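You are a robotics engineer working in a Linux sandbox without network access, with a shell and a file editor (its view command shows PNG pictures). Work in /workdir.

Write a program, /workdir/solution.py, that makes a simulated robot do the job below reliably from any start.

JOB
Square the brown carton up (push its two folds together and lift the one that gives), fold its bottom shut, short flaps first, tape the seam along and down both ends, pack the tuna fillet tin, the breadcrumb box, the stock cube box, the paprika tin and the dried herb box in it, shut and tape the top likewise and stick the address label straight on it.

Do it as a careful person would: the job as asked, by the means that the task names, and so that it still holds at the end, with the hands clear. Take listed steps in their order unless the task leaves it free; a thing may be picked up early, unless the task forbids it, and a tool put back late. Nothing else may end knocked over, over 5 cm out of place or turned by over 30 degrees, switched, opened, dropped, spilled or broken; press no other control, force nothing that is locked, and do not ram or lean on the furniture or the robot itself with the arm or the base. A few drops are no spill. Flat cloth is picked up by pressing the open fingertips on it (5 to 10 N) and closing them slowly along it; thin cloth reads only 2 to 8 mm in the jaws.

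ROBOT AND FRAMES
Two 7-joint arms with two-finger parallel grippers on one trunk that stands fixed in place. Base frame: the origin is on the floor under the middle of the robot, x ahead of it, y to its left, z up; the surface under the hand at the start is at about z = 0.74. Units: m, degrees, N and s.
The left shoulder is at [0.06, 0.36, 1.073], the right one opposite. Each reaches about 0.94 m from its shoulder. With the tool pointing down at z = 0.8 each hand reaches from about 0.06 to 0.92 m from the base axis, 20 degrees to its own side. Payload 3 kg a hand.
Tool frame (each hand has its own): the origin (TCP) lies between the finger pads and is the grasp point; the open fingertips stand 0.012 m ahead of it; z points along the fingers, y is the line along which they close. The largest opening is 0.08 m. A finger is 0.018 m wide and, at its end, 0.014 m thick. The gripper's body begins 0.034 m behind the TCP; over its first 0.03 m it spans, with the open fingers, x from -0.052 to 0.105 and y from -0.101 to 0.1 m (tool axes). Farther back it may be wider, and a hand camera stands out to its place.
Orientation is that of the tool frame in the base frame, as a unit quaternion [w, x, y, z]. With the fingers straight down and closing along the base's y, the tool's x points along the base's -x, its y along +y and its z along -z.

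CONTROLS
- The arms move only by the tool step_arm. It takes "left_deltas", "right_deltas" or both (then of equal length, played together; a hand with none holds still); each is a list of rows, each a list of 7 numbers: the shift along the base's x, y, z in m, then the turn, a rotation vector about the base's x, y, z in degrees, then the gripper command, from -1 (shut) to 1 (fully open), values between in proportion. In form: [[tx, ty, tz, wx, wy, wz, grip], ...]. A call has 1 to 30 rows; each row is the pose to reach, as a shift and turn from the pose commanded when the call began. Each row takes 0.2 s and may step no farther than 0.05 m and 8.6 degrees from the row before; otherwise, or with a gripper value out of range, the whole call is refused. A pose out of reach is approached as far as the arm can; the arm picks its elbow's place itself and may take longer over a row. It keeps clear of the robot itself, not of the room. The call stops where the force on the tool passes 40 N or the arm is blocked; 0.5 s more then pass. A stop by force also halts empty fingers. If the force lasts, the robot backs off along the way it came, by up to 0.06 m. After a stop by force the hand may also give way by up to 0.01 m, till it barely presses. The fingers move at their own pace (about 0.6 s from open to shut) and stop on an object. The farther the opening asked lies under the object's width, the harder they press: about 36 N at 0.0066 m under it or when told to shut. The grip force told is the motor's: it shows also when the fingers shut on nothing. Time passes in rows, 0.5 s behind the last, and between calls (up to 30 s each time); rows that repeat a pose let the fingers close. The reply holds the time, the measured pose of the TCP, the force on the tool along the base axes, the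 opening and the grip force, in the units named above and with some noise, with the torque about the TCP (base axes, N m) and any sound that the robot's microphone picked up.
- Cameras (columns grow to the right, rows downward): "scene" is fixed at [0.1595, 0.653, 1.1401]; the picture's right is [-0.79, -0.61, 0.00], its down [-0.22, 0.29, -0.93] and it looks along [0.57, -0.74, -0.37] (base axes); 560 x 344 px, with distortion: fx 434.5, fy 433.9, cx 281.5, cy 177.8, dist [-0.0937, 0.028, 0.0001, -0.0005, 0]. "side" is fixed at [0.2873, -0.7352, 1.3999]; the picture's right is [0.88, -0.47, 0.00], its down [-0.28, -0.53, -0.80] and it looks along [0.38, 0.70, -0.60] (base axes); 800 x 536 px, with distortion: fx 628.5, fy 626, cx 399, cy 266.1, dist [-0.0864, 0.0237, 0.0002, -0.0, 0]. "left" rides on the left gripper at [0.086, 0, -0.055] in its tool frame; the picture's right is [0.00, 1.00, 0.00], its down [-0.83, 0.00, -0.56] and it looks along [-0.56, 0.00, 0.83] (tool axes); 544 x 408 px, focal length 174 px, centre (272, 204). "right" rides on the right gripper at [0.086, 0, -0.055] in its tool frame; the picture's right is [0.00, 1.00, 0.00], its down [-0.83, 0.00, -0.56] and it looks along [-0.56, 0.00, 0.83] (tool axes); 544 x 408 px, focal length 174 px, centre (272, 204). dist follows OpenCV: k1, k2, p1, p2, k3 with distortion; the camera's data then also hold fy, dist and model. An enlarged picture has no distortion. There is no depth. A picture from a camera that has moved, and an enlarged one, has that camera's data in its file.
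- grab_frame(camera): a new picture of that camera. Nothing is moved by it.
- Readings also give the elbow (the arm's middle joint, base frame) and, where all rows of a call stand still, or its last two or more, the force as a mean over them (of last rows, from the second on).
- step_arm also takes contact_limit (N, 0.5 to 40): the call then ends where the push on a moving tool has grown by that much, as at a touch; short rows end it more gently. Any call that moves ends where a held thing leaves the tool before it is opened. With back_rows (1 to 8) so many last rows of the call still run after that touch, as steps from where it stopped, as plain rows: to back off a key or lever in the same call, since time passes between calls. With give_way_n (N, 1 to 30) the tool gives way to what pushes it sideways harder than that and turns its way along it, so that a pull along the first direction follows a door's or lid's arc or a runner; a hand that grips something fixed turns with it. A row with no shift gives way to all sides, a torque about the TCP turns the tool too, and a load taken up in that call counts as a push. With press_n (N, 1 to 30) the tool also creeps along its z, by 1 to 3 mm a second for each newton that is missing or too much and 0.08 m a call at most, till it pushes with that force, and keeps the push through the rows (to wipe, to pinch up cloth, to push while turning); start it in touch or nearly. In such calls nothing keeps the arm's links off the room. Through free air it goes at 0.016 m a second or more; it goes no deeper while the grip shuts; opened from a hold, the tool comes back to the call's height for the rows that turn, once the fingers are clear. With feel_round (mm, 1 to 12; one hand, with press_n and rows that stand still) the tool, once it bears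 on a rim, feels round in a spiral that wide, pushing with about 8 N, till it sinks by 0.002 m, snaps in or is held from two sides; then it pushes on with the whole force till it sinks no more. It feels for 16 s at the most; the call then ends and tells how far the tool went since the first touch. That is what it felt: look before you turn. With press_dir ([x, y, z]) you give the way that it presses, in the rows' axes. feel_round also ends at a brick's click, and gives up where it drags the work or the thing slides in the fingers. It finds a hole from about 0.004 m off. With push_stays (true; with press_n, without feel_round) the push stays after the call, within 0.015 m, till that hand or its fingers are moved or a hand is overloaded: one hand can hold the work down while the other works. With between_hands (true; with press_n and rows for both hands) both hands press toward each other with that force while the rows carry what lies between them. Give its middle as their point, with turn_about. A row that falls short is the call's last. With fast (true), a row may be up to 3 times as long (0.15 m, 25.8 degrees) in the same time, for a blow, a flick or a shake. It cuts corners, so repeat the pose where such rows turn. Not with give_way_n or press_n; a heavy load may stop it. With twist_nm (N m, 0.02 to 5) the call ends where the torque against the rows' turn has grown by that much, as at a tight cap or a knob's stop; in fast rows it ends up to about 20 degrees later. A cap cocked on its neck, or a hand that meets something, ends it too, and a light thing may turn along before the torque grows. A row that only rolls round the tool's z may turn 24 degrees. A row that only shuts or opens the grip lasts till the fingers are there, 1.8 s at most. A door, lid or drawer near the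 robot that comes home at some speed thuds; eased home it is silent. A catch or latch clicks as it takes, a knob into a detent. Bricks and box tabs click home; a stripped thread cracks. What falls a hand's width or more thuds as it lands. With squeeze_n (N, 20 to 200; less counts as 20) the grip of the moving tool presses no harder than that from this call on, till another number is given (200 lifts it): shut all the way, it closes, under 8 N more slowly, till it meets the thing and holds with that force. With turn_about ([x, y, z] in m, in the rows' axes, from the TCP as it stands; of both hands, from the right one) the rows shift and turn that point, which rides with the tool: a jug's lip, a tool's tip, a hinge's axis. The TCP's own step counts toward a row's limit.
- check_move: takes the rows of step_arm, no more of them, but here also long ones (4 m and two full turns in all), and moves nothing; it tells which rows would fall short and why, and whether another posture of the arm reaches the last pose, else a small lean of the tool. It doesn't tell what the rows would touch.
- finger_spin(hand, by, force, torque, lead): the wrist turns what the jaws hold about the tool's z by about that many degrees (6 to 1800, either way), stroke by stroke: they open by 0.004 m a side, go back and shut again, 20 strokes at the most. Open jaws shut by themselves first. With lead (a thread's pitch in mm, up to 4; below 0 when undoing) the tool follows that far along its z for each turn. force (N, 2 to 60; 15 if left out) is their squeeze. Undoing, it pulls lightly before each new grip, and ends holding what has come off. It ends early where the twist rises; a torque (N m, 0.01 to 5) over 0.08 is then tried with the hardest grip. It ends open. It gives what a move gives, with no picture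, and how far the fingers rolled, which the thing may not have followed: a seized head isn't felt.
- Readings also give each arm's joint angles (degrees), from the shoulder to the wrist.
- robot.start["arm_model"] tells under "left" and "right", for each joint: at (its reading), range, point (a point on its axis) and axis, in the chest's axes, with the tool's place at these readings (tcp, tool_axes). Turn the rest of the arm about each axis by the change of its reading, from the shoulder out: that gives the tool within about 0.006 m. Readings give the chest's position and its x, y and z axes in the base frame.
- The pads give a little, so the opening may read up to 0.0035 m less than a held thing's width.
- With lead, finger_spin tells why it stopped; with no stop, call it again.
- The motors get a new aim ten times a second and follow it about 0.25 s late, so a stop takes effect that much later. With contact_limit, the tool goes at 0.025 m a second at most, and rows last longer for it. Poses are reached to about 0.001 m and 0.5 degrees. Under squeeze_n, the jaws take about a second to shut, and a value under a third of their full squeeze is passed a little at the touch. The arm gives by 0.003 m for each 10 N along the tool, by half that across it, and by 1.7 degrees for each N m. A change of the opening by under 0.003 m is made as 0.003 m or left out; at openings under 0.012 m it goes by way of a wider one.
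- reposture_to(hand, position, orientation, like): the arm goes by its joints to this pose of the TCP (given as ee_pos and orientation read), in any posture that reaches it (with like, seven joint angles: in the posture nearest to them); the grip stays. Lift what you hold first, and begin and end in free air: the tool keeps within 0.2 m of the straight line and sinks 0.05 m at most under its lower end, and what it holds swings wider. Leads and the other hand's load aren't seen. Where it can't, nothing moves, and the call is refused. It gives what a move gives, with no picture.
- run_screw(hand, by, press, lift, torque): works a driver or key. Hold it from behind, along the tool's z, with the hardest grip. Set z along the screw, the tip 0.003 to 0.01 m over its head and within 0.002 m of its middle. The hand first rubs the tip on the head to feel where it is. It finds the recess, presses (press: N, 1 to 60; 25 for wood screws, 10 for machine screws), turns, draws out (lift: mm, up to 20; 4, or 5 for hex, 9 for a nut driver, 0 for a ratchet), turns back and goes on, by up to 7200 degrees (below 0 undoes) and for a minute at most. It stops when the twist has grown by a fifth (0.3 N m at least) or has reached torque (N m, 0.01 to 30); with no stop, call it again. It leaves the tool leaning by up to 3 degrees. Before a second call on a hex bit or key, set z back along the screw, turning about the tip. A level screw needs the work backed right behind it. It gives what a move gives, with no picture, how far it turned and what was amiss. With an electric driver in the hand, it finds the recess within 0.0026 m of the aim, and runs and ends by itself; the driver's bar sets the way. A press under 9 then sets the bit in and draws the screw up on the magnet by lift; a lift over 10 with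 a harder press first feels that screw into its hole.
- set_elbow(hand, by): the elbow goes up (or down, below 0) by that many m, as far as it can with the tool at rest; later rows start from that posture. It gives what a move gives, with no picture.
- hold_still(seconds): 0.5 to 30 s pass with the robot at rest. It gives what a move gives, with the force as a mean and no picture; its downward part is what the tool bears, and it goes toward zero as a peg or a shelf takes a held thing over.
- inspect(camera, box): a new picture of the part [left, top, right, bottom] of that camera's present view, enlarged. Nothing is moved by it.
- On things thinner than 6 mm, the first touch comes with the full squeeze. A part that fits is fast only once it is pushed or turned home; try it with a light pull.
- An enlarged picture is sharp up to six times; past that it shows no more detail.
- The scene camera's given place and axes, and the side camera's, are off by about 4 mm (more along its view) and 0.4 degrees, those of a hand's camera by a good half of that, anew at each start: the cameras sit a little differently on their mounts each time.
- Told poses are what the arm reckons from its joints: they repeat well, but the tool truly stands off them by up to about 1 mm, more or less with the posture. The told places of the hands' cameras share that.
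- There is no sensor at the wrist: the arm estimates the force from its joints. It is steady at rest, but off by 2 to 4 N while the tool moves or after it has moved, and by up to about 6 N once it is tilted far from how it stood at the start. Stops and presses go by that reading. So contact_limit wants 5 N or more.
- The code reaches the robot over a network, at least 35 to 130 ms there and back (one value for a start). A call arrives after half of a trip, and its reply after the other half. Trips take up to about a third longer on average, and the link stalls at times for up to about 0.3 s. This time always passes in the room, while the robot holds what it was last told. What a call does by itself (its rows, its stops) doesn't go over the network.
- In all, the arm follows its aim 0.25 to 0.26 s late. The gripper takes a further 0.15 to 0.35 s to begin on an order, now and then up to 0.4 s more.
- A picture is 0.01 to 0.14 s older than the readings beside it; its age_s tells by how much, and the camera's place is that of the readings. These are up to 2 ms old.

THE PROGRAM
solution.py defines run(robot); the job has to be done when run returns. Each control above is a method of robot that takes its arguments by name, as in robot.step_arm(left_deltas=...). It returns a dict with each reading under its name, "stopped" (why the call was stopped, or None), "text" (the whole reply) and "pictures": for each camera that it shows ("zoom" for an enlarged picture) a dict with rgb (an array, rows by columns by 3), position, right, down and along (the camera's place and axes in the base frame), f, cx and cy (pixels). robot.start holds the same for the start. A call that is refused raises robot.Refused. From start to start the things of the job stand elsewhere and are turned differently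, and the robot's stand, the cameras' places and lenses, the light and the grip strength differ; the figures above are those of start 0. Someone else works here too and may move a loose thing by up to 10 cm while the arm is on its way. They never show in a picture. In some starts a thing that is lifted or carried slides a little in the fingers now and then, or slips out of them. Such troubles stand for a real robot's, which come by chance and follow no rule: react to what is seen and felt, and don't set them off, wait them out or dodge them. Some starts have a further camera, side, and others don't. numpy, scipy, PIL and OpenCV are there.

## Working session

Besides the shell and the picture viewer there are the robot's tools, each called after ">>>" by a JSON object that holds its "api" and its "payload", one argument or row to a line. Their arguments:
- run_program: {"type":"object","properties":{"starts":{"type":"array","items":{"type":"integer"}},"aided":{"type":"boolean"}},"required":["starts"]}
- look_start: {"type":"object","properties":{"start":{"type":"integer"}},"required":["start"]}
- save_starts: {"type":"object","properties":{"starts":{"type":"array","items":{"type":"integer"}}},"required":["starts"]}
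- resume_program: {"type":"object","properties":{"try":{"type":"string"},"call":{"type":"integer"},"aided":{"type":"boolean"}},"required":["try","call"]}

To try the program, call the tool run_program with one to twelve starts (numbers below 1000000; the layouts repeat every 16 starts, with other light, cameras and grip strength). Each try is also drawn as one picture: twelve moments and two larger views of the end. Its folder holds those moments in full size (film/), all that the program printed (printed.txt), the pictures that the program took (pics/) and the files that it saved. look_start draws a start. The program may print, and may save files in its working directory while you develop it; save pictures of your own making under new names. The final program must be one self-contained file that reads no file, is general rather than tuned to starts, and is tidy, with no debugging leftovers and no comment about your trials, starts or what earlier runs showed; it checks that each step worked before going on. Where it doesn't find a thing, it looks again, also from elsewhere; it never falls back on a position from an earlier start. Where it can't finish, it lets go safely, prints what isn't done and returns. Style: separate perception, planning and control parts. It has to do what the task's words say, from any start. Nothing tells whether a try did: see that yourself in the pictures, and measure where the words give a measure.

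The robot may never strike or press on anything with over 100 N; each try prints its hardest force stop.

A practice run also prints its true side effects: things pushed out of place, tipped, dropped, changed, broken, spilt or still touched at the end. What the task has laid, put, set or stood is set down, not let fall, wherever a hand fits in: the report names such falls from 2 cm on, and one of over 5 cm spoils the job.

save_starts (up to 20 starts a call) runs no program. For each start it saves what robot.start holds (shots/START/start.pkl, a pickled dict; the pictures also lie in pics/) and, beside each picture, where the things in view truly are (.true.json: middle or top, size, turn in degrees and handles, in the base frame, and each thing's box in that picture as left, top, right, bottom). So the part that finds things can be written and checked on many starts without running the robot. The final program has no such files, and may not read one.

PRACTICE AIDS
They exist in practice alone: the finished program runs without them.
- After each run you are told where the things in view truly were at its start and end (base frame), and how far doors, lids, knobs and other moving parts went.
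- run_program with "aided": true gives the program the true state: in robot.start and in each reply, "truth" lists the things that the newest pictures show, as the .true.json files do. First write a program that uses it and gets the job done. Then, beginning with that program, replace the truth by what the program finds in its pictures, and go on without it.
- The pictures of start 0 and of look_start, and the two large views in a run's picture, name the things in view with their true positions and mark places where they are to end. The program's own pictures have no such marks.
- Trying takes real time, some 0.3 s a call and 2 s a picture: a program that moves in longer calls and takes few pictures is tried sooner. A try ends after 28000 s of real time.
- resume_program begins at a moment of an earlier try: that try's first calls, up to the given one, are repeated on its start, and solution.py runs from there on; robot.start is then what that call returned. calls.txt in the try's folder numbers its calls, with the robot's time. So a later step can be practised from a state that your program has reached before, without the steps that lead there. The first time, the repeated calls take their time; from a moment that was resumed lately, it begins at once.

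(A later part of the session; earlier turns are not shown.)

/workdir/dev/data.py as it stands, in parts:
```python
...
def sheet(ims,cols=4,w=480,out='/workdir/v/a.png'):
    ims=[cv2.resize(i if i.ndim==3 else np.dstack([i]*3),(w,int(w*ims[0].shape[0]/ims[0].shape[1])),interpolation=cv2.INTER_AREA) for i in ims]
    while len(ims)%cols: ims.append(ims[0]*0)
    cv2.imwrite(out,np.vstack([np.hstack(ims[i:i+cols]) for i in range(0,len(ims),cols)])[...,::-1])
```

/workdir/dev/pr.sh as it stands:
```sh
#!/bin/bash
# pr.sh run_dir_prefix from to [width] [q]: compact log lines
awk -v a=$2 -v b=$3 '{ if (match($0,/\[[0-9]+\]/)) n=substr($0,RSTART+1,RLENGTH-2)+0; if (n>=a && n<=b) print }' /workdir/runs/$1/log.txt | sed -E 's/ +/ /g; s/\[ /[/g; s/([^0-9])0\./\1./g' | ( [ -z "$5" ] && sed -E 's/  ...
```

>>> {"api": "run_program", "payload": {
  "starts": [107,108,109,110,112,116]
}}

```text
start 107: the program ran to its end; ended at 1029 s after 506 calls; force stops 0; side effects: none; picture: runs/084_start107/film.png
truly, at the start (base frame, m): brown carton middle [0.675, -0.288, 0.744], turned -69.0 degrees; tuna fillet tin middle [0.668, 0.066, 0.753], turned -104.0 degrees; brown carton inside top [0.638, -0.302, 0.82], turned -69.0 degrees; breadcrumb box middle [0.868, 0.083, 0.756], turned -29.0 degrees; stock cube box middle [0.564, -0.014, 0.752], turned -113.0 degrees; paprika tin middle [0.662, -0.07, 0.755], turned -114.0 degrees; dried herb box middle [0.753, -0.055, 0.753], turned -115.0 degrees; address label middle [0.842, -0.043, 0.815], turned -90.0 degrees; slim hot pepper tuna can middle [0.605, 0.213, 0.768], turned -65.0 degrees; brown carton left bottom flap middle [0.588, -0.283, 0.75], turned to 0.0 degrees (shut 90.0, open 0.0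); slim sweet corn tuna can middle [0.688, 0.213, 0.768], turned -65.0 degrees; brown carton front bottom flap middle [0.597, -0.318, 0.744], turned to 0.0 degrees (shut 90.0, open 0.0); slim sweet corn tuna can middle [0.605, 0.295, 0.768], turned -125.0 degrees; slim sweet pepper tuna can middle [0.688, 0.295, 0.768], turned -45.0 degrees; slim sweet pepper tuna can middle [0.771, 0.213, 0.768], turned -125.0 degrees; brown carton back bottom flap middle [0.65, -0.458, 0.753], turned to 0.0 degrees (shut 90.0, open 0.0)
truly, at the end (base frame, m): brown carton middle [0.638, -0.237, 0.789], turned 2.0 degrees; tuna fillet tin middle [0.693, -0.314, 0.763], turned -178.0 degrees; brown carton inside top [0.64, -0.314, 0.75], turned 2.0 degrees; breadcrumb box middle [0.59, -0.317, 0.766], turned -179.0 degrees; stock cube box middle [0.639, -0.366, 0.759], turned -178.0 degrees; paprika tin middle [0.645, -0.327, 0.793], turned -88.0 degrees; dried herb box middle [0.637, -0.262, 0.758], turned -178.0 degrees; address label middle [0.635, -0.284, 0.837], turned -88.0 degrees; stepped side middle [0.735, 0.46, 0.835], turned 0.0 degrees; red tape gun middle [0.773, -0.673, 0.769], turned 18.0 degrees; brown carton back top flap middle [0.636, -0.353, 0.835], turned to 90.0 degrees (shut 90.0, open 0.0); stepped side middle [0.735, 0.415, 0.835], turned 0.0 degrees; brown carton back wall middle [0.637, -0.391, 0.789], turned to 87.7 degrees (shut 90.0, open 0.0); red plug middle [0.576, -0.825, 0.746], turned -90.0 degrees; brown carton left top flap middle [0.564, -0.318, 0.831], turned to 90.0 degrees (shut 90.0, open 0.0); panel rest middle [0.735, 0.415, 0.75], turned -90.0 degrees
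truly, parts that move: brown carton left bottom flap turns from 90 (shut) to 0 (open) degrees: 0 at the start, 0 to 119.5 on the way, 89.7 at the end; brown carton front bottom flap turns from 90 (shut) to 0 (open) degrees: 0 at the start, -88.4 to 90.3 on the way, 90 at the end; brown carton back bottom flap turns from 90 (shut) to 0 (open) degrees: 0 at the start, -86.8 to 90.3 on the way, 90 at the end; brown carton left wall turns from 90 (shut) to 0 (open) degrees: 2 at the start, 2 to 135 on the way, 92.3 at the end; brown carton right bottom flap turns from 90 (shut) to 0 (open) degrees: -0 at the start, -0 to 119 on the way, 89.7 at the end; brown carton back wall turns from 90 (shut) to 0 (open) degrees: 178 at the start, 45 to 178 on the way, 87.7 at the end; brown carton left top flap turns from 90 (shut) to 0 (open) degrees: 0 at the start, 0 to 118.7 on the way, 90 at the end; brown carton front top flap turns from 90 (shut) to 0 (open) degrees: 0 at the start, -163.7 to 90.3 on the way, 90.3 at the end
[506] FINISHED 506

start 108: the program ran to its end; ended at 1165 s after 564 calls; force stops 0; side effects: none; picture: runs/084_start108/film.png
truly, at the start (base frame, m): brown carton middle [0.678, -0.299, 0.744], turned -106.0 degrees; tuna fillet tin middle [0.596, 0.073, 0.753], turned -79.0 degrees; brown carton inside top [0.64, -0.288, 0.82], turned -106.0 degrees; breadcrumb box middle [0.712, 0.04, 0.756], turned 124.0 degrees; stock cube box middle [0.845, 0.116, 0.752], turned 122.0 degrees; paprika tin middle [0.572, -0.064, 0.755], turned 25.0 degrees; dried herb box middle [0.734, -0.083, 0.753], turned -177.0 degrees; address label middle [0.817, -0.008, 0.815], turned -91.0 degrees; brown carton back bottom flap middle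 [0.555, -0.419, 0.753], turned to 0.0 degrees (shut 90.0, open 0.0); brown carton back wall middle [0.636, -0.443, 0.753], turned to 178.0 degrees (shut 90.0, open 0.0); brown carton front bottom flap middle [0.598, -0.276, 0.744], turned to 0.0 degrees (shut 90.0, open 0.0); brown carton right bottom flap middle [0.549, -0.454, 0.746], turned to -0.0 degrees (shut 90.0, open 0.0); brown carton left bottom flap middle [0.611, -0.243, 0.75], turned to 0.0 degrees (shut 90.0, open 0.0); brown carton left wall middle [0.688, -0.266, 0.75], turned to 2.0 degrees (shut 90.0, open 0.0); brown carton back top flap middle [0.716, -0.467, 0.753], turned to 0.0 degrees (shut 90.0, open 0.0); brown carton front top flap middle [0.758, -0.323, 0.744], turned to 0.0 degrees (shut 90.0, open 0.0)
truly, at the end (base frame, m): brown carton middle [0.635, -0.233, 0.789], turned 1.0 degrees; tuna fillet tin middle [0.689, -0.31, 0.763], turned -180.0 degrees; brown carton inside top [0.636, -0.31, 0.75], turned 1.0 degrees; breadcrumb box middle [0.58, -0.312, 0.765], turned -179.0 degrees; stock cube box middle [0.636, -0.361, 0.757], turned -180.0 degrees; paprika tin middle [0.64, -0.322, 0.794], turned 91.0 degrees; dried herb box middle [0.635, -0.259, 0.758], turned -180.0 degrees; address label middle [0.636, -0.281, 0.837], turned -89.0 degrees; red tape gun middle [0.758, -0.665, 0.769], turned 20.0 degrees; stepped side middle [0.735, 0.46, 0.835], turned 0.0 degrees; brown carton back top flap middle [0.634, -0.349, 0.835], turned to 90.0 degrees (shut 90.0, open 0.0); stepped side middle [0.735, 0.415, 0.835], turned 0.0 degrees; brown carton back wall middle [0.634, -0.387, 0.789], turned to 89.2 degrees (shut 90.0, open 0.0); panel rest middle [0.735, 0.415, 0.75], turned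 -90.0 degrees; header sign middle [0.735, 0.37, 0.778], turned -180.0 degrees; brown carton left top flap middle [0.561, -0.311, 0.831], turned to 90.0 degrees (shut 90.0, open 0.0)
truly, parts that move: brown carton back bottom flap turns from 90 (shut) to 0 (open) degrees: 0 at the start, -87.7 to 90.3 on the way, 90 at the end; brown carton back wall turns from 90 (shut) to 0 (open) degrees: 178 at the start, 45 to 178 on the way, 89.2 at the end; brown carton front bottom flap turns from 90 (shut) to 0 (open) degrees: 0 at the start, -88.9 to 90.3 on the way, 90 at the end; brown carton right bottom flap turns from 90 (shut) to 0 (open) degrees: -0 at the start, -0 to 120 on the way, 89.7 at the end; brown carton left bottom flap turns from 90 (shut) to 0 (open) degrees: 0 at the start, 0 to 120.3 on the way, 89.7 at the end; brown carton left wall turns from 90 (shut) to 0 (open) degrees: 2 at the start, 2 to 135 on the way, 90.8 at the end; brown carton back top flap turns from 90 (shut) to 0 (open) degrees: 0 at the start, -163.7 to 90.3 on the way, 90 at the end; brown carton front top flap turns from 90 (shut) to 0 (open) degrees: 0 at the start, -160 to 90.3 on the way, 90.3 at the end
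[244] Trying again: stopped in row 13 (right hand): the held thing left the tool; the commanded pose is now the measured one.
[436] Trying again: the tape gun has slipped.
[564] FINISHED 564

start 109: the program ran to its end; ended at 1116 s after 534 calls; force stops 0; side effects: fk red lead a was pushed out of place; fk red lead was pushed out of place; picture: runs/084_start109/film.png
truly, at the start (base frame, m): brown carton middle [0.752, -0.209, 0.744], turned -93.0 degrees; tuna fillet tin middle [0.575, 0.111, 0.753], turned -83.0 degrees; brown carton inside top [0.713, -0.207, 0.82], turned -93.0 degrees; breadcrumb box middle [0.672, 0.137, 0.756], turned -65.0 degrees; stock cube box middle [0.71, 0.022, 0.752], turned -50.0 degrees; paprika tin middle [0.608, -0.023, 0.755], turned 4.0 degrees; dried herb box middle [0.78, 0.153, 0.753], turned -176.0 degrees; address label middle [0.84, 0.001, 0.815], turned -101.0 degrees; slim hot pepper tuna can middle [0.605, 0.263, 0.768], turned -65.0 degrees; slim sweet corn tuna can middle [0.688, 0.263, 0.768], turned -65.0 degrees; slim sweet corn tuna can middle [0.605, 0.345, 0.768], turned -125.0 degrees; slim sweet pepper tuna can middle [0.688, 0.345, 0.768], turned -45.0 degrees; slim sweet pepper tuna can middle [0.771, 0.263, 0.768], turned -125.0 degrees; brown carton back bottom flap middle [0.661, -0.355, 0.753], turned to 0.0 degrees (shut 90.0, open 0.0); brown carton front bottom flap middle [0.669, -0.205, 0.744], turned to 0.0 degrees (shut 90.0, open 0.0); brown carton left bottom flap middle [0.674, -0.17, 0.75], turned to 0.0 degrees (shut 90.0, open 0.0)
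truly, at the end (base frame, m): brown carton middle [0.637, -0.216, 0.789], turned 1.0 degrees; tuna fillet tin middle [0.691, -0.293, 0.763], turned -179.0 degrees; brown carton inside top [0.638, -0.293, 0.75], turned 1.0 degrees; breadcrumb box middle [0.589, -0.293, 0.766], turned -180.0 degrees; stock cube box middle [0.639, -0.342, 0.757], turned 1.0 degrees; paprika tin middle [0.646, -0.303, 0.793], turned 91.0 degrees; dried herb box middle [0.637, -0.24, 0.758], turned -179.0 degrees; address label middle [0.637, -0.264, 0.837], turned -89.0 degrees; stepped side middle [0.735, 0.51, 0.835], turned 0.0 degrees; stepped side middle [0.735, 0.465, 0.835], turned 0.0 degrees; red tape gun middle [0.778, -0.634, 0.769], turned 9.0 degrees; header sign middle [0.735, 0.42, 0.778], turned -180.0 degrees; brown carton back top flap middle [0.637, -0.332, 0.835], turned to 90.0 degrees (shut 90.0, open 0.0); panel rest middle [0.735, 0.465, 0.75], turned -90.0 degrees; brown carton back wall middle [0.638, -0.37, 0.789], turned to 89.6 degrees (shut 90.0, open 0.0); video lamp middle [0.83, -0.832, 0.842], turned -108.0 degrees
truly, parts that move: brown carton back bottom flap turns from 90 (shut) to 0 (open) degrees: 0 at the start, -87.9 to 90.3 on the way, 90 at the end; brown carton front bottom flap turns from 90 (shut) to 0 (open) degrees: 0 at the start, -89.2 to 90.3 on the way, 90 at the end; brown carton left bottom flap turns from 90 (shut) to 0 (open) degrees: 0 at the start, 0 to 120 on the way, 89.7 at the end; brown carton right bottom flap turns from 90 (shut) to 0 (open) degrees: -0 at the start, -0 to 119.8 on the way, 89.7 at the end; brown carton back wall turns from 90 (shut) to 0 (open) degrees: 178 at the start, 45 to 178 on the way, 89.6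 at the end; brown carton left wall turns from 90 (shut) to 0 (open) degrees: 2 at the start, 2 to 90.5 on the way, 90.4 at the end; brown carton right wall turns from 90 (shut) to 0 (open) degrees: 2 at the start, 2 to 135 on the way, 90.4 at the end; brown carton right top flap turns from 90 (shut) to 0 (open) degrees: -0 at the start, -0 to 120.2 on the way, 90 at the end
[104] Trying again: the tape gun has slipped.
[263] Trying again: stopped in row 5 (right hand): the held thing left the tool; the commanded pose is now the measured one.
[304] Trying again: stopped in row 6 (left hand): the held thing left the tool; the commanded pose is now the measured one.
[534] FINISHED 534

start 110: the program ran to its end; ended at 996 s after 473 calls; force stops 0; side effects: none; picture: runs/084_start110/film.png
truly, at the start (base frame, m): brown carton middle [0.692, -0.336, 0.744], turned -90.0 degrees; tuna fillet tin middle [0.591, 0.018, 0.753], turned -126.0 degrees; brown carton inside top [0.652, -0.336, 0.82], turned -90.0 degrees; breadcrumb box middle [0.708, 0.046, 0.756], turned -103.0 degrees; stock cube box middle [0.546, -0.128, 0.752], turned -86.0 degrees; paprika tin middle [0.61, -0.102, 0.755], turned 83.0 degrees; dried herb box middle [0.75, -0.07, 0.753], turned -74.0 degrees; address label middle [0.838, -0.078, 0.815], turned -103.0 degrees; slim hot pepper tuna can middle [0.605, 0.163, 0.768], turned -65.0 degrees; brown carton left bottom flap middle [0.612, -0.301, 0.75], turned to 0.0 degrees (shut 90.0, open 0.0); brown carton front bottom flap middle [0.608, -0.336, 0.744], turned to 0.0 degrees (shut 90.0, open 0.0); slim sweet corn tuna can middle [0.688, 0.163, 0.768], turned -65.0 degrees; brown carton back bottom flap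 middle [0.609, -0.486, 0.753], turned to 0.0 degrees (shut 90.0, open 0.0); slim sweet corn tuna can middle [0.605, 0.245, 0.768], turned -125.0 degrees; slim sweet pepper tuna can middle [0.771, 0.163, 0.768], turned -125.0 degrees; brown carton left wall middle [0.692, -0.301, 0.75], turned to 2.0 degrees (shut 90.0, open 0.0)
truly, at the end (base frame, m): brown carton middle [0.633, -0.235, 0.789], turned 1.0 degrees; tuna fillet tin middle [0.684, -0.31, 0.763], turned -179.0 degrees; brown carton inside top [0.635, -0.312, 0.75], turned 1.0 degrees; breadcrumb box middle [0.577, -0.312, 0.765], turned 1.0 degrees; stock cube box middle [0.632, -0.364, 0.757], turned -179.0 degrees; paprika tin middle [0.634, -0.321, 0.794], turned 92.0 degrees; dried herb box middle [0.63, -0.259, 0.758], turned -179.0 degrees; address label middle [0.634, -0.281, 0.837], turned -89.0 degrees; red tape gun middle [0.706, -0.73, 0.769], turned 2.0 degrees; brown carton back top flap middle [0.63, -0.351, 0.835], turned to 90.0 degrees (shut 90.0, open 0.0); brown carton back wall middle [0.631, -0.389, 0.789], turned to 87.7 degrees (shut 90.0, open 0.0); stepped side middle [0.735, 0.41, 0.835], turned 0.0 degrees; stepped side middle [0.735, 0.365, 0.835], turned 0.0 degrees; brown carton left top flap middle [0.559, -0.315, 0.831], turned to 89.9 degrees (shut 90.0, open 0.0); brown carton right top flap middle [0.706, -0.309, 0.831], turned to 90.0 degrees (shut 90.0, open 0.0); brown carton front top flap middle [0.634, -0.273, 0.835], turned to 90.3 degrees (shut 90.0, open 0.0)
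truly, parts that move: brown carton left bottom flap turns from 90 (shut) to 0 (open) degrees: 0 at the start, 0 to 118.3 on the way, 89.7 at the end; brown carton front bottom flap turns from 90 (shut) to 0 (open) degrees: 0 at the start, -89.4 to 90.3 on the way, 90 at the end; brown carton back bottom flap turns from 90 (shut) to 0 (open) degrees: 0 at the start, -87.6 to 90.3 on the way, 90 at the end; brown carton left wall turns from 90 (shut) to 0 (open) degrees: 2 at the start, 2 to 92.4 on the way, 92.3 at the end; brown carton back wall turns from 90 (shut) to 0 (open) degrees: 178 at the start, 45 to 178 on the way, 87.7 at the end; brown carton right bottom flap turns from 90 (shut) to 0 (open) degrees: -0 at the start, -0 to 119.8 on the way, 89.7 at the end; brown carton right wall turns from 90 (shut) to 0 (open) degrees: 2 at the start, 2 to 135 on the way, 92.3 at the end; brown carton back top flap turns from 90 (shut) to 0 (open) degrees: 0 at the start, -161.7 to 90.3 on the way, 90 at the end
[473] FINISHED 473

start 112: the program ran to its end; ended at 1034 s after 487 calls; force stops 0; side effects: none; picture: runs/084_start112/film.png
truly, at the start (base frame, m): brown carton middle [0.739, -0.123, 0.744], turned -105.0 degrees; tuna fillet tin middle [0.571, 0.208, 0.753], turned 135.0 degrees; brown carton inside top [0.701, -0.113, 0.82], turned -105.0 degrees; breadcrumb box middle [0.733, 0.211, 0.756], turned 93.0 degrees; stock cube box middle [0.557, 0.097, 0.752], turned -92.0 degrees; paprika tin middle [0.637, 0.083, 0.755], turned -93.0 degrees; dried herb box middle [0.75, 0.07, 0.753], turned -89.0 degrees; address label middle [0.843, 0.168, 0.815], turned -107.0 degrees; slim hot pepper tuna can middle [0.605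, 0.363, 0.768], turned -65.0 degrees; brown carton back bottom flap middle [0.621, -0.247, 0.753], turned to 0.0 degrees (shut 90.0, open 0.0); brown carton right bottom flap middle [0.616, -0.282, 0.746], turned to -0.0 degrees (shut 90.0, open 0.0); slim sweet corn tuna can middle [0.688, 0.363, 0.768], turned -65.0 degrees; slim sweet corn tuna can middle [0.605, 0.445, 0.768], turned -125.0 degrees; brown carton back wall middle [0.702, -0.268, 0.753], turned to 178.0 degrees (shut 90.0, open 0.0); brown carton right wall middle [0.693, -0.302, 0.746], turned to 2.0 degrees (shut 90.0, open 0.0); slim sweet pepper tuna can middle [0.688, 0.445, 0.768], turned -45.0 degrees
truly, at the end (base frame, m): brown carton middle [0.635, -0.116, 0.789], turned 2.0 degrees; tuna fillet tin middle [0.686, -0.193, 0.763], turned -178.0 degrees; brown carton inside top [0.637, -0.193, 0.75], turned 2.0 degrees; breadcrumb box middle [0.579, -0.194, 0.765], turned -178.0 degrees; stock cube box middle [0.634, -0.248, 0.757], turned -178.0 degrees; paprika tin middle [0.638, -0.203, 0.794], turned -89.0 degrees; dried herb box middle [0.632, -0.144, 0.758], turned 2.0 degrees; address label middle [0.633, -0.163, 0.837], turned -89.0 degrees; stepped side middle [0.735, 0.61, 0.835], turned 0.0 degrees; stepped side middle [0.735, 0.565, 0.835], turned 0.0 degrees; header sign middle [0.735, 0.52, 0.778], turned -180.0 degrees; red plug middle [0.576, -0.675, 0.746], turned -90.0 degrees; video lamp middle [0.815, -0.735, 0.842], turned -90.0 degrees; red tape gun middle [0.74, -0.533, 0.769], turned 2.0 degrees; panel rest middle [0.735, 0.565, 0.75], turned -90.0 degrees; slim sweet corn tuna can middle [0.605, 0.445, 0.768], turned -125.0 degrees
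truly, parts that move: brown carton back bottom flap turns from 90 (shut) to 0 (open) degrees: 0 at the start, -87.3 to 90.3 on the way, 90 at the end; brown carton right bottom flap turns from 90 (shut) to 0 (open) degrees: -0 at the start, -0 to 119.3 on the way, 89.7 at the end; brown carton back wall turns from 90 (shut) to 0 (open) degrees: 178 at the start, 45 to 178 on the way, 87.7 at the end; brown carton right wall turns from 90 (shut) to 0 (open) degrees: 2 at the start, 2 to 135 on the way, 92.3 at the end; brown carton right top flap turns from 90 (shut) to 0 (open) degrees: -0 at the start, -0 to 121 on the way, 90 at the end; brown carton back top flap turns from 90 (shut) to 0 (open) degrees: 0 at the start, -164.1 to 90.3 on the way, 90 at the end; brown carton left bottom flap turns from 90 (shut) to 0 (open) degrees: 0 at the start, 0 to 119.2 on the way, 89.7 at the end; brown carton front bottom flap turns from 90 (shut) to 0 (open) degrees: 0 at the start, -88.4 to 90.3 on the way, 90 at the end
[288] Could not pack the dried herb box: a pose was not reached.
[299] Could not pack the dried herb box: a pose was not reached.
[487] FINISHED 487

start 116: the program ran to its end; ended at 999 s after 468 calls; force stops 0; side effects: none; picture: runs/084_start116/film.png
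truly, at the start (base frame, m): brown carton middle [0.693, -0.177, 0.744], turned -62.0 degrees; tuna fillet tin middle [0.589, 0.154, 0.753], turned 93.0 degrees; brown carton inside top [0.658, -0.196, 0.82], turned -62.0 degrees; breadcrumb box middle [0.671, 0.191, 0.756], turned -101.0 degrees; stock cube box middle [0.557, 0.036, 0.752], turned -88.0 degrees; paprika tin middle [0.644, 0.052, 0.755], turned -87.0 degrees; dried herb box middle [0.724, 0.049, 0.753], turned -106.0 degrees; address label middle [0.852, 0.086, 0.815], turned -68.0 degrees; slim hot pepper tuna can middle [0.605, 0.313, 0.768], turned -65.0 degrees; slim sweet corn tuna can middle [0.688, 0.313, 0.768], turned -65.0 degrees; brown carton back bottom flap middle [0.69, -0.349, 0.753], turned to 0.0 degrees (shut 90.0, open 0.0); slim sweet corn tuna can middle [0.605, 0.395, 0.768], turned -125.0 degrees; brown carton front bottom flap middle [0.619, -0.217, 0.744], turned to 0.0 degrees (shut 90.0, open 0.0); slim sweet pepper tuna can middle [0.771, 0.313, 0.768], turned -125.0 degrees; slim sweet pepper tuna can middle [0.688, 0.395, 0.768], turned -45.0 degrees; brown carton left bottom flap middle [0.606, -0.184, 0.75], turned to 0.0 degrees (shut 90.0, open 0.0)
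truly, at the end (base frame, m): brown carton middle [0.637, -0.165, 0.789], turned 2.0 degrees; tuna fillet tin middle [0.694, -0.24, 0.763], turned 2.0 degrees; brown carton inside top [0.64, -0.242, 0.75], turned 2.0 degrees; breadcrumb box middle [0.582, -0.244, 0.765], turned 2.0 degrees; stock cube box middle [0.638, -0.293, 0.759], turned -178.0 degrees; paprika tin middle [0.642, -0.251, 0.794], turned -88.0 degrees; dried herb box middle [0.635, -0.191, 0.758], turned -178.0 degrees; address label middle [0.637, -0.213, 0.837], turned -88.0 degrees; stepped side middle [0.735, 0.56, 0.835], turned 0.0 degrees; stepped side middle [0.735, 0.515, 0.835], turned 0.0 degrees; red tape gun middle [0.717, -0.58, 0.769], turned 18.0 degrees; header sign middle [0.735, 0.47, 0.778], turned -180.0 degrees; red plug middle [0.576, -0.725, 0.746], turned -90.0 degrees; panel rest middle [0.735, 0.515, 0.75], turned -90.0 degrees; video lamp middle [0.815, -0.785, 0.842], turned -90.0 degrees; red lead middle [0.678, -0.795, 0.743]
truly, parts that move: brown carton back bottom flap turns from 90 (shut) to 0 (open) degrees: 0 at the start, -87 to 90.3 on the way, 90 at the end; brown carton front bottom flap turns from 90 (shut) to 0 (open) degrees: 0 at the start, -88.5 to 90.3 on the way, 90 at the end; brown carton left bottom flap turns from 90 (shut) to 0 (open) degrees: 0 at the start, 0 to 119.4 on the way, 89.7 at the end; brown carton right bottom flap turns from 90 (shut) to 0 (open) degrees: -0 at the start, -0 to 119.8 on the way, 89.7 at the end; brown carton back wall turns from 90 (shut) to 0 (open) degrees: 178 at the start, 45 to 178 on the way, 87.8 at the end; brown carton left wall turns from 90 (shut) to 0 (open) degrees: 2 at the start, 2 to 135 on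 the way, 92.2 at the end; brown carton left top flap turns from 90 (shut) to 0 (open) degrees: 0 at the start, 0 to 119.2 on the way, 89.9 at the end; brown carton front top flap turns from 90 (shut) to 0 (open) degrees: 0 at the start, -162 to 90.3 on the way, 90.3 at the end
[468] FINISHED 468
```

```bash
cd /workdir; dev/pr.sh 084_start109 92 135 190 q; echo; dev/pr.sh 084_start112 278 312 210 q
```

```text
 [92] locate R p[.638 -.485 1.109] F[2 -1 0] o80 g0 q-15,10,-4,100,20,78,-114 
 LOCATE [93] seen (.6347,-.3196) yaw -.6 skew 90.4 flaps [90 90 90 90] s.89 | true None
 [94] search R p[.659 -.611 1.05 ] F[2 1 -1] o80 g0 q-5,20,-20,96,7,65,-28 
 find_gun [95] Gun(hub=array([.815, -.623, .79 ]), yaw=np.float64(7.726099409940834))
 [96] take_gun R p[.736 -.66 .922] F[1 0 0] o50 g0 q-13,45,-16,76,12,61,-38 
 find_gun [97] Gun(hub=array([.815, -.622, .79 ]), yaw=np.float64(8.02192210152749))
 [98] take_gun R p[.746 -.658 .816] F[1 0 0] o50 g0 q-14,55,-13,73,14,53,-38 
 [99] take_gun R p[.745 -.657 .771] F[1 0 0] o50 g0 q-15,60,-12,71,14,50,-38 
 [100] take_gun R p[.745 -.657 .771] F[3 0 -1] o22 g29 q-15,60,-12,71,14,50,-38 
 [101] take_gun R p[.745 -.657 .796] F[0 1 -3] o22 g28 q-15,57,-12,72,14,52,-38 
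 [102] lay_tape R p[.609 -.639 .932] F[2 0 -6] o22 g29 q-23,44,-22,81,49,101,34 
 [103] lay_tape R p[.627 -.473 .986] F[0 2 0] o30 g29 q-26,40,-7,94,70,115,41 
 find_seat [104] [. . .073]
Trying again: the tape gun has slipped.
 [105] withdraw_gun R p[.628 -.472 .998] F[0 1 1] o28 g29 q-26,39,-7,94,70,115,42 
 find_seat [106] [. . .073]
 [107] withdraw_gun R p[.629 -.473 .998] F[4 -1 -1] o28 g29 q-26,39,-7,94,70,115,42 stopped in row 3 (right hand): the force on the tool changed by as much as was asked; the 
 [108] withdraw_gun R p[.629 -.473 .999] F[0 1 -5] o28 g3 q-26,39,-7,94,70,115,42 
 [109] withdraw_gun R p[.631 -.471 .946] F[5 0 41] o35 g29 q-27,46,-6,91,70,114,39 
 [110] withdraw_gun R p[.631 -.471 .946] F[5 0 41] o35 g29 q-27,46,-6,91,70,114,39 
 [111] withdraw_gun R p[.628 -.473 .984] F[0 2 -2] o31 g27 q-27,41,-6,94,70,114,40 
 [112] put_gun_down R p[.607 -.57 .793] F[-1 -1 -1] o24 g28 q3,36,-24,117,26,33,7 
 [113] put_gun_down R p[.61 -.57 .795] F[1 0 -1] o23 g28 q-6,34,-15,117,16,31,-32 
 find_seat [114] [. . .065]
 [115] put_gun_down R p[.681 -.666 .795] F[1 0 -4] o22 g26 q-15,48,-13,91,13,44,-43 
 [116] put_gun_down R p[.681 -.667 .775] F[1 0 -2] o22 g26 q-15,50,-14,90,16,41,-45 stopped in row 7 (right hand): the force on the tool changed by as much as was asked; the 
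 [117] put_gun_down R p[.681 -.666 .774] F[2 -2 2] o50 g0 q-15,50,-14,90,16,42,-44 
 [118] put_gun_down R p[.681 -.667 1.049] F[2 -1 0] o50 g0 q-13,28,-18,83,9,70,-39 
 [119] seal L p[.565 -.316 .926] F[2 2 11] o60 g0 q67,53,-16,81,20,2,-4 
 [120] locate R p[.634 -.489 1.11 ] F[3 1 -2] o80 g0 q-16,9,-2,101,20,77,-114 
 LOCATE [121] seen (.6341,-.3213) yaw -.7 skew 90.5 flaps [90 90 90 90] s.89 | true None
 [122] search R p[.66 -.611 1.05 ] F[0 0 2] o80 g0 q-10,19,-14,96,5,65,-26 
 find_gun [123] Gun(hub=array([.832, -.617, .79 ]), yaw=np.float64(10.021214297354929))
 [124] take_gun R p[.755 -.655 .921] F[0 -2 0] o50 g0 q-16,47,-10,70,8,63,-37 
 find_gun [125] Gun(hub=array([.832, -.616, .79 ]), yaw=np.float64(10.307634144479383))
 [126] take_gun R p[.765 -.653 .818] F[0 1 -1] o50 g0 q-17,58,-9,66,9,56,-36 
 [127] take_gun R p[.765 -.653 .771] F[3 1 0] o50 g0 q-17,63,-8,64,9,53,-37 
 [128] take_gun R p[.764 -.653 .771] F[0 -1 0] o22 g29 q-17,63,-8,64,9,53,-37 
 [129] take_gun R p[.765 -.653 .796] F[0 -2 -5] o22 g29 q-17,60,-8,66,9,55,-37 
 [130] lay_tape R p[.61 -.64 .932] F[2 1 -2] o22 g29 q-26,43,-18,80,47,100,36 
 [131] lay_tape R p[.628 -.474 .985] F[1 2 -7] o22 g29 q-29,40,-4,94,68,113,41 
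 find_seat [132] [.204 -.003 . ]
 [133] lay_tape R p[.798 -.323 1.049] F[1 1 -4] o22 g29 q-17,53,5,65,80,100,57 
 find_seat [134] [.407 -.002 . ]
 [135] roll R p[.79 -.324 1.049] F[3 1 -4] o22 g29 q-17,51,4,69,80,100,55 

 [278] put R p[.639 -.195 .88 ] F[-3 2 0] o42 g22 q-8,26,25,116,-17,42,-64 
 [279] put R p[.64 -.195 .81 ] F[-2 3 1] o42 g22 q-6,35,21,114,-22,35,-60 
 [280] put R p[.64 -.195 .81 ] F[-2 3 2] o52 g0 q-6,35,21,114,-22,35,-60 
 [281] put R p[.639 -.196 .92 ] F[-1 1 -1] o52 g0 q-10,22,27,115,-14,46,-65 
 [282] shows_inside R p[.638 -.122 .956] F[-3 1 0] o52 g0 q-4,23,29,108,-14,52,-59 
 lies_in [283] True
== 11 pack the dried herb box [283] t=601.3 real 727
 [284] approach R p[.64 -.62 1.079] F[-2 2 1] o52 g0 q-30,15,6,98,-2,68,-63 
 [285] search L p[.681 .169 1.05 ] F[1 0 0] o80 g0 q-15,23,38,96,-15,66,26 
 [287] look_closely L p[.751 .026 .963] F[2 2 0] o50 g0 q22,70,32,24,-44,99,-51 left hand out of reach, approached as far as the arm can: row 16 (row 16: the arm is stretched; short by .005 m and 2.0 degrees) 
 [288] search L p[.748 .027 .981] F[0 3 -1] o50 g0 q23,68,30,25,-42,100,-52 left hand out of reach, approached as far as the arm can: row 1 (row 1: the arm is stretched; short by .01 m and .0 degrees) 
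Could not pack the dried herb box: a pose was not reached.
 [289] let_go L p[.746 .027 .99 ] F[0 2 -1] o80 g0 q23,68,29,24,-41,101,-52 left hand out of reach, approached as far as the arm can: row 1 (row 1: the arm is stretched; short by .006 m and .0 degrees) 
 [290] let_go L p[.745 .027 1. ] F[0 2 -1] o80 g0 q26,64,15,29,-28,98,-53 left hand out of reach, approached as far as the arm can: row 1 (row 1: the arm is stretched; short by .02 m and .0 degrees) 
 [291] locate L p[.64 -.026 1.11 ] F[0 1 0] o80 g0 q-2,24,39,90,2,59,-58 R p[.64 -.367 1.109] F[-2 2 0] o80 g0 q-24,6,18,107,19,71,-103 
 [294] locate L p[.639 .073 1.11 ] F[1 1 2] o80 g0 q-14,14,39,101,11,60,-71 
 LOCATE [294] seen (.6387,-.1979) yaw .7 skew 88.0 flaps [0 -82 0 -86] s.31 | true None
 [295] approach R p[.64 -.62 1.079] F[-4 2 0] o80 g0 q-28,15,4,97,-1,68,-63 
 [296] search L p[.68 .169 1.05 ] F[0 2 0] o80 g0 q0,20,20,97,-7,65,21 
 [298] look_closely L p[.75 .026 .963] F[1 1 0] o50 g0 q25,68,19,27,-32,97,-53 left hand out of reach, approached as far as the arm can: row 16 (row 16: the arm is stretched; short by .006 m and 3.0 degrees) 
 [299] search L p[.747 .027 .981] F[0 1 0] o50 g0 q25,67,18,26,-31,99,-53 left hand out of reach, approached as far as the arm can: row 1 (row 1: the arm is stretched; short by .01 m and .0 degrees) 
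Could not pack the dried herb box: a pose was not reached.
 [300] let_go L p[.746 .026 .988] F[1 0 0] o80 g0 q25,66,18,26,-31,99,-53 left hand out of reach, approached as far as the arm can: row 1 (row 1: the arm is stretched; short by .008 m and .0 degrees) 
 [301] let_go L p[.744 .028 .998] F[0 1 0] o80 g0 q29,62,2,31,-16,96,-56 left hand out of reach, approached as far as the arm can: row 1 (row 1: the arm is stretched; short by .021 m and .0 degrees) 
 [302] locate L p[.639 -.027 1.109] F[0 2 1] o80 g0 q14,20,18,90,12,60,-64 R p[.639 -.368 1.109] F[-2 0 -2] o80 g0 q-22,5,16,107,19,71,-103 
 [305] locate L p[.639 .073 1.11 ] F[1 2 0] o80 g0 q7,12,16,101,17,61,-75 
 LOCATE [305] seen (.6395,-.1976) yaw .9 skew 87.6 flaps [0 -82 0 -87] s.37 | true None
 [306] approach R p[.64 -.62 1.08] F[-2 4 -1] o80 g0 q-26,15,3,97,-1,68,-64 
 [307] search L p[.68 .169 1.05 ] F[0 1 0] o80 g0 q15,18,2,97,-1,64,18 
 [309] look_closely L p[.752 .023 .869] F[1 2 -1] o50 g0 q36,69,-15,39,-1,83,-59 
 [311] pick L p[.751 .042 .812] F[1 2 -1] o50 g0 q35,68,-14,48,-2,73,-59 
 [312] pick L p[.751 .057 .764] F[1 1 0] o50 g0 q34,71,-14,50,-2,68,-59 
```

```bash
cd /workdir && grep -n "LOCATE" -B8 -A3 dev/tail.py | cut -c1-220; ls runs/084_start109/pics | sed -n 30,60p | tr '\n' ' '; cat dev/data.py | head -40
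```

```text
100-            except Stalled as e:
101-                if not oracle: raise
102-                print('   locate stalled', e); c = None
103-            T = {}
104-            for t in pics: T.update(t)
105-            t = true_carton(T, guess) if T else None
106-            if T and t is None or (T and not t.lying and sum(k.endswith('flap') for k in T) < 4 and oracle):
107-                spy.grab_frame(camera='scene'); T.update(TRUTH); t = true_carton(T, guess)
108:            print(f'   LOCATE [{CALLS[0]}] seen', show(c), f's{SUPPORT[0]:.2f} | true', show(t))
109-            for d in DATA[n:]: d['guess'] = guess.__dict__; d['true'] = t and t.__dict__; d['group'] = n
110-            if oracle and t: job.carton = c = t
111-            return c
059_zoom.png 060_zoom.json 060_zoom.png 063_zoom.json 063_zoom.png 064_zoom.json 064_zoom.png 073_zoom.json 073_zoom.png 074_zoom.json 074_zoom.png 086_zoom.json 086_zoom.png 087_zoom.json 087_zoom.png 098_zoom.json 098_zoom.png 099_zoom.json 099_zoom.png 119_zoom.json 119_zoom.png 122_zoom.json 122_zoom.png 124_zoom.json 124_zoom.png 132_right.json 132_right.png 134_right.json 134_right.png 143_right.json 143_right.png import pickle,glob,cv2,numpy as np
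def survey(s):
    f=glob.glob(f'/workdir/runs/05[89]_start{s}/data.pkl')[0]
    return {t:(p,T,r) for t,p,T,r in pickle.load(open(f,'rb'))}
def sheet(ims,cols=4,w=480,out='/workdir/v/a.png'):
    ims=[cv2.resize(i if i.ndim==3 else np.dstack([i]*3),(w,int(w*ims[0].shape[0]/ims[0].shape[1])),interpolation=cv2.INTER_AREA) for i in ims]
    while len(ims)%cols: ims.append(ims[0]*0)
    cv2.imwrite(out,np.vstack([np.hstack(ims[i:i+cols]) for i in range(0,len(ims),cols)])[...,::-1])
```

View /workdir/runs/084_start109/film.png

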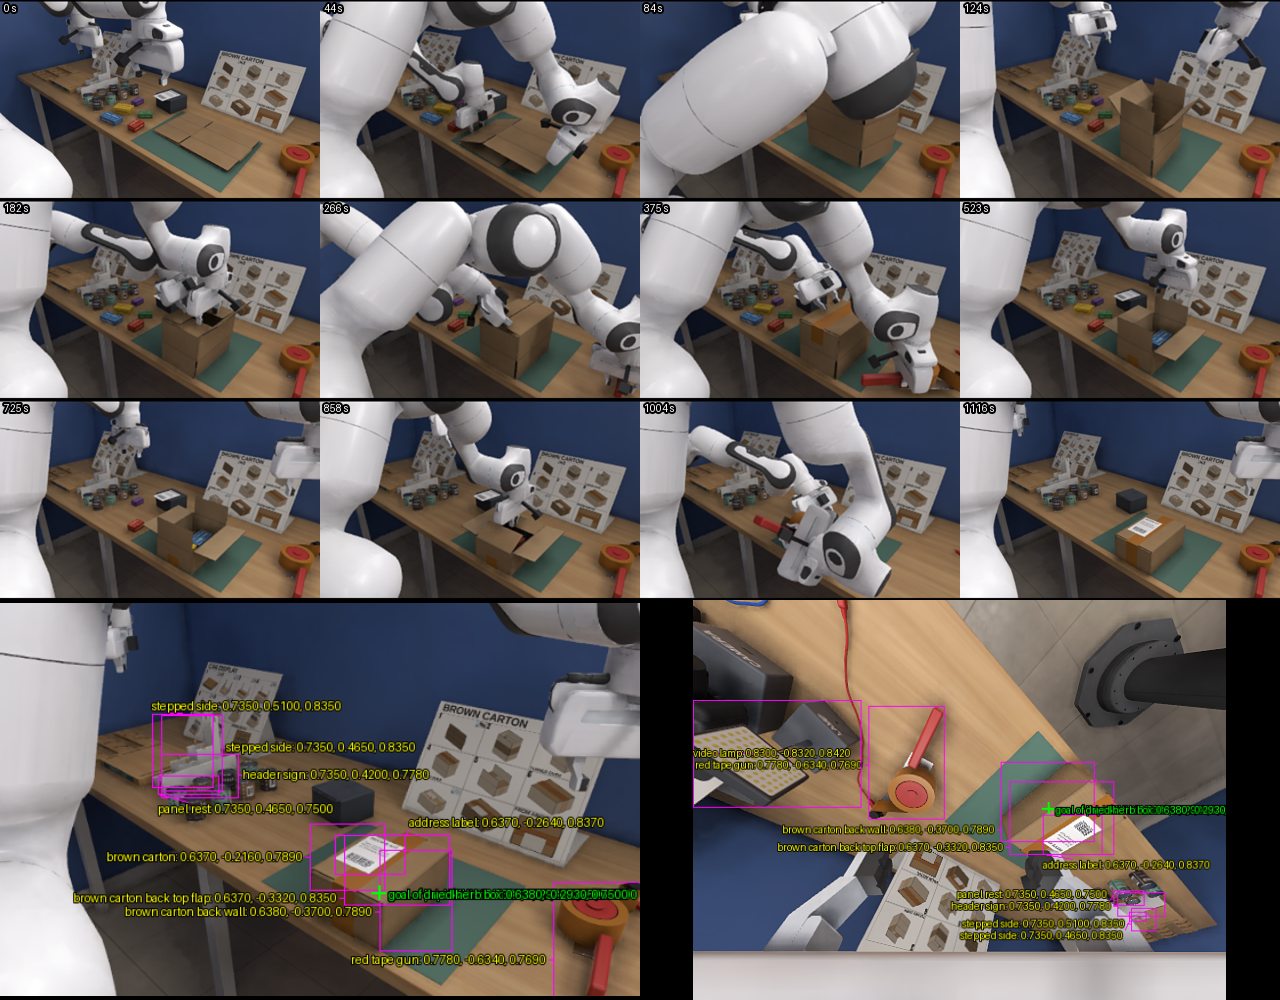

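```bash
cd /workdir/dev && python -c "
from data import *
R='/workdir/runs/084_start109/pics/'
sheet([cv2.imread(R+n+'.png')[...,::-1] for n in ('122_zoom','132_right','134_right','143_right')]+[cv2.imread(f)[...,::-1] for f in sorted(glob.glob(R+'1[45]*_zoom.png'))[1:3]],3,480)"; grep -n "SUPPORT" tail.py | cut -c1-200; sed -n 100,120p ../runs/084_start109/calls.txt | cut -c1-150
```

```text
55:SUPPORT = [0]; _fit = fit_carton
57:    r = _fit(*a, **k); SUPPORT[0] = r[1]; return r
60:    r = _fc(*a, **k); SUPPORT[0] = r[1]; return r
108:            print(f'   LOCATE [{CALLS[0]}] seen', show(c), f's{SUPPORT[0]:.2f} | true', show(t))
100 228.4 s step_arm
101 229.7 s step_arm
102 236.5 s step_arm
103 240.2 s step_arm
104 240.3 s grab_frame
105 241.5 s step_arm
106 241.6 s grab_frame
107 242.7 s step_arm
108 244.7 s step_arm
109 247.3 s step_arm
110 248.8 s step_arm
111 250.5 s step_arm
112 257.1 s step_arm
113 259.4 s step_arm
114 259.4 s grab_frame
115 261.4 s step_arm
116 263.6 s step_arm
117 265.7 s step_arm
118 268.1 s step_arm
119 270.4 s step_arm
120 273.8 s step_arm
```

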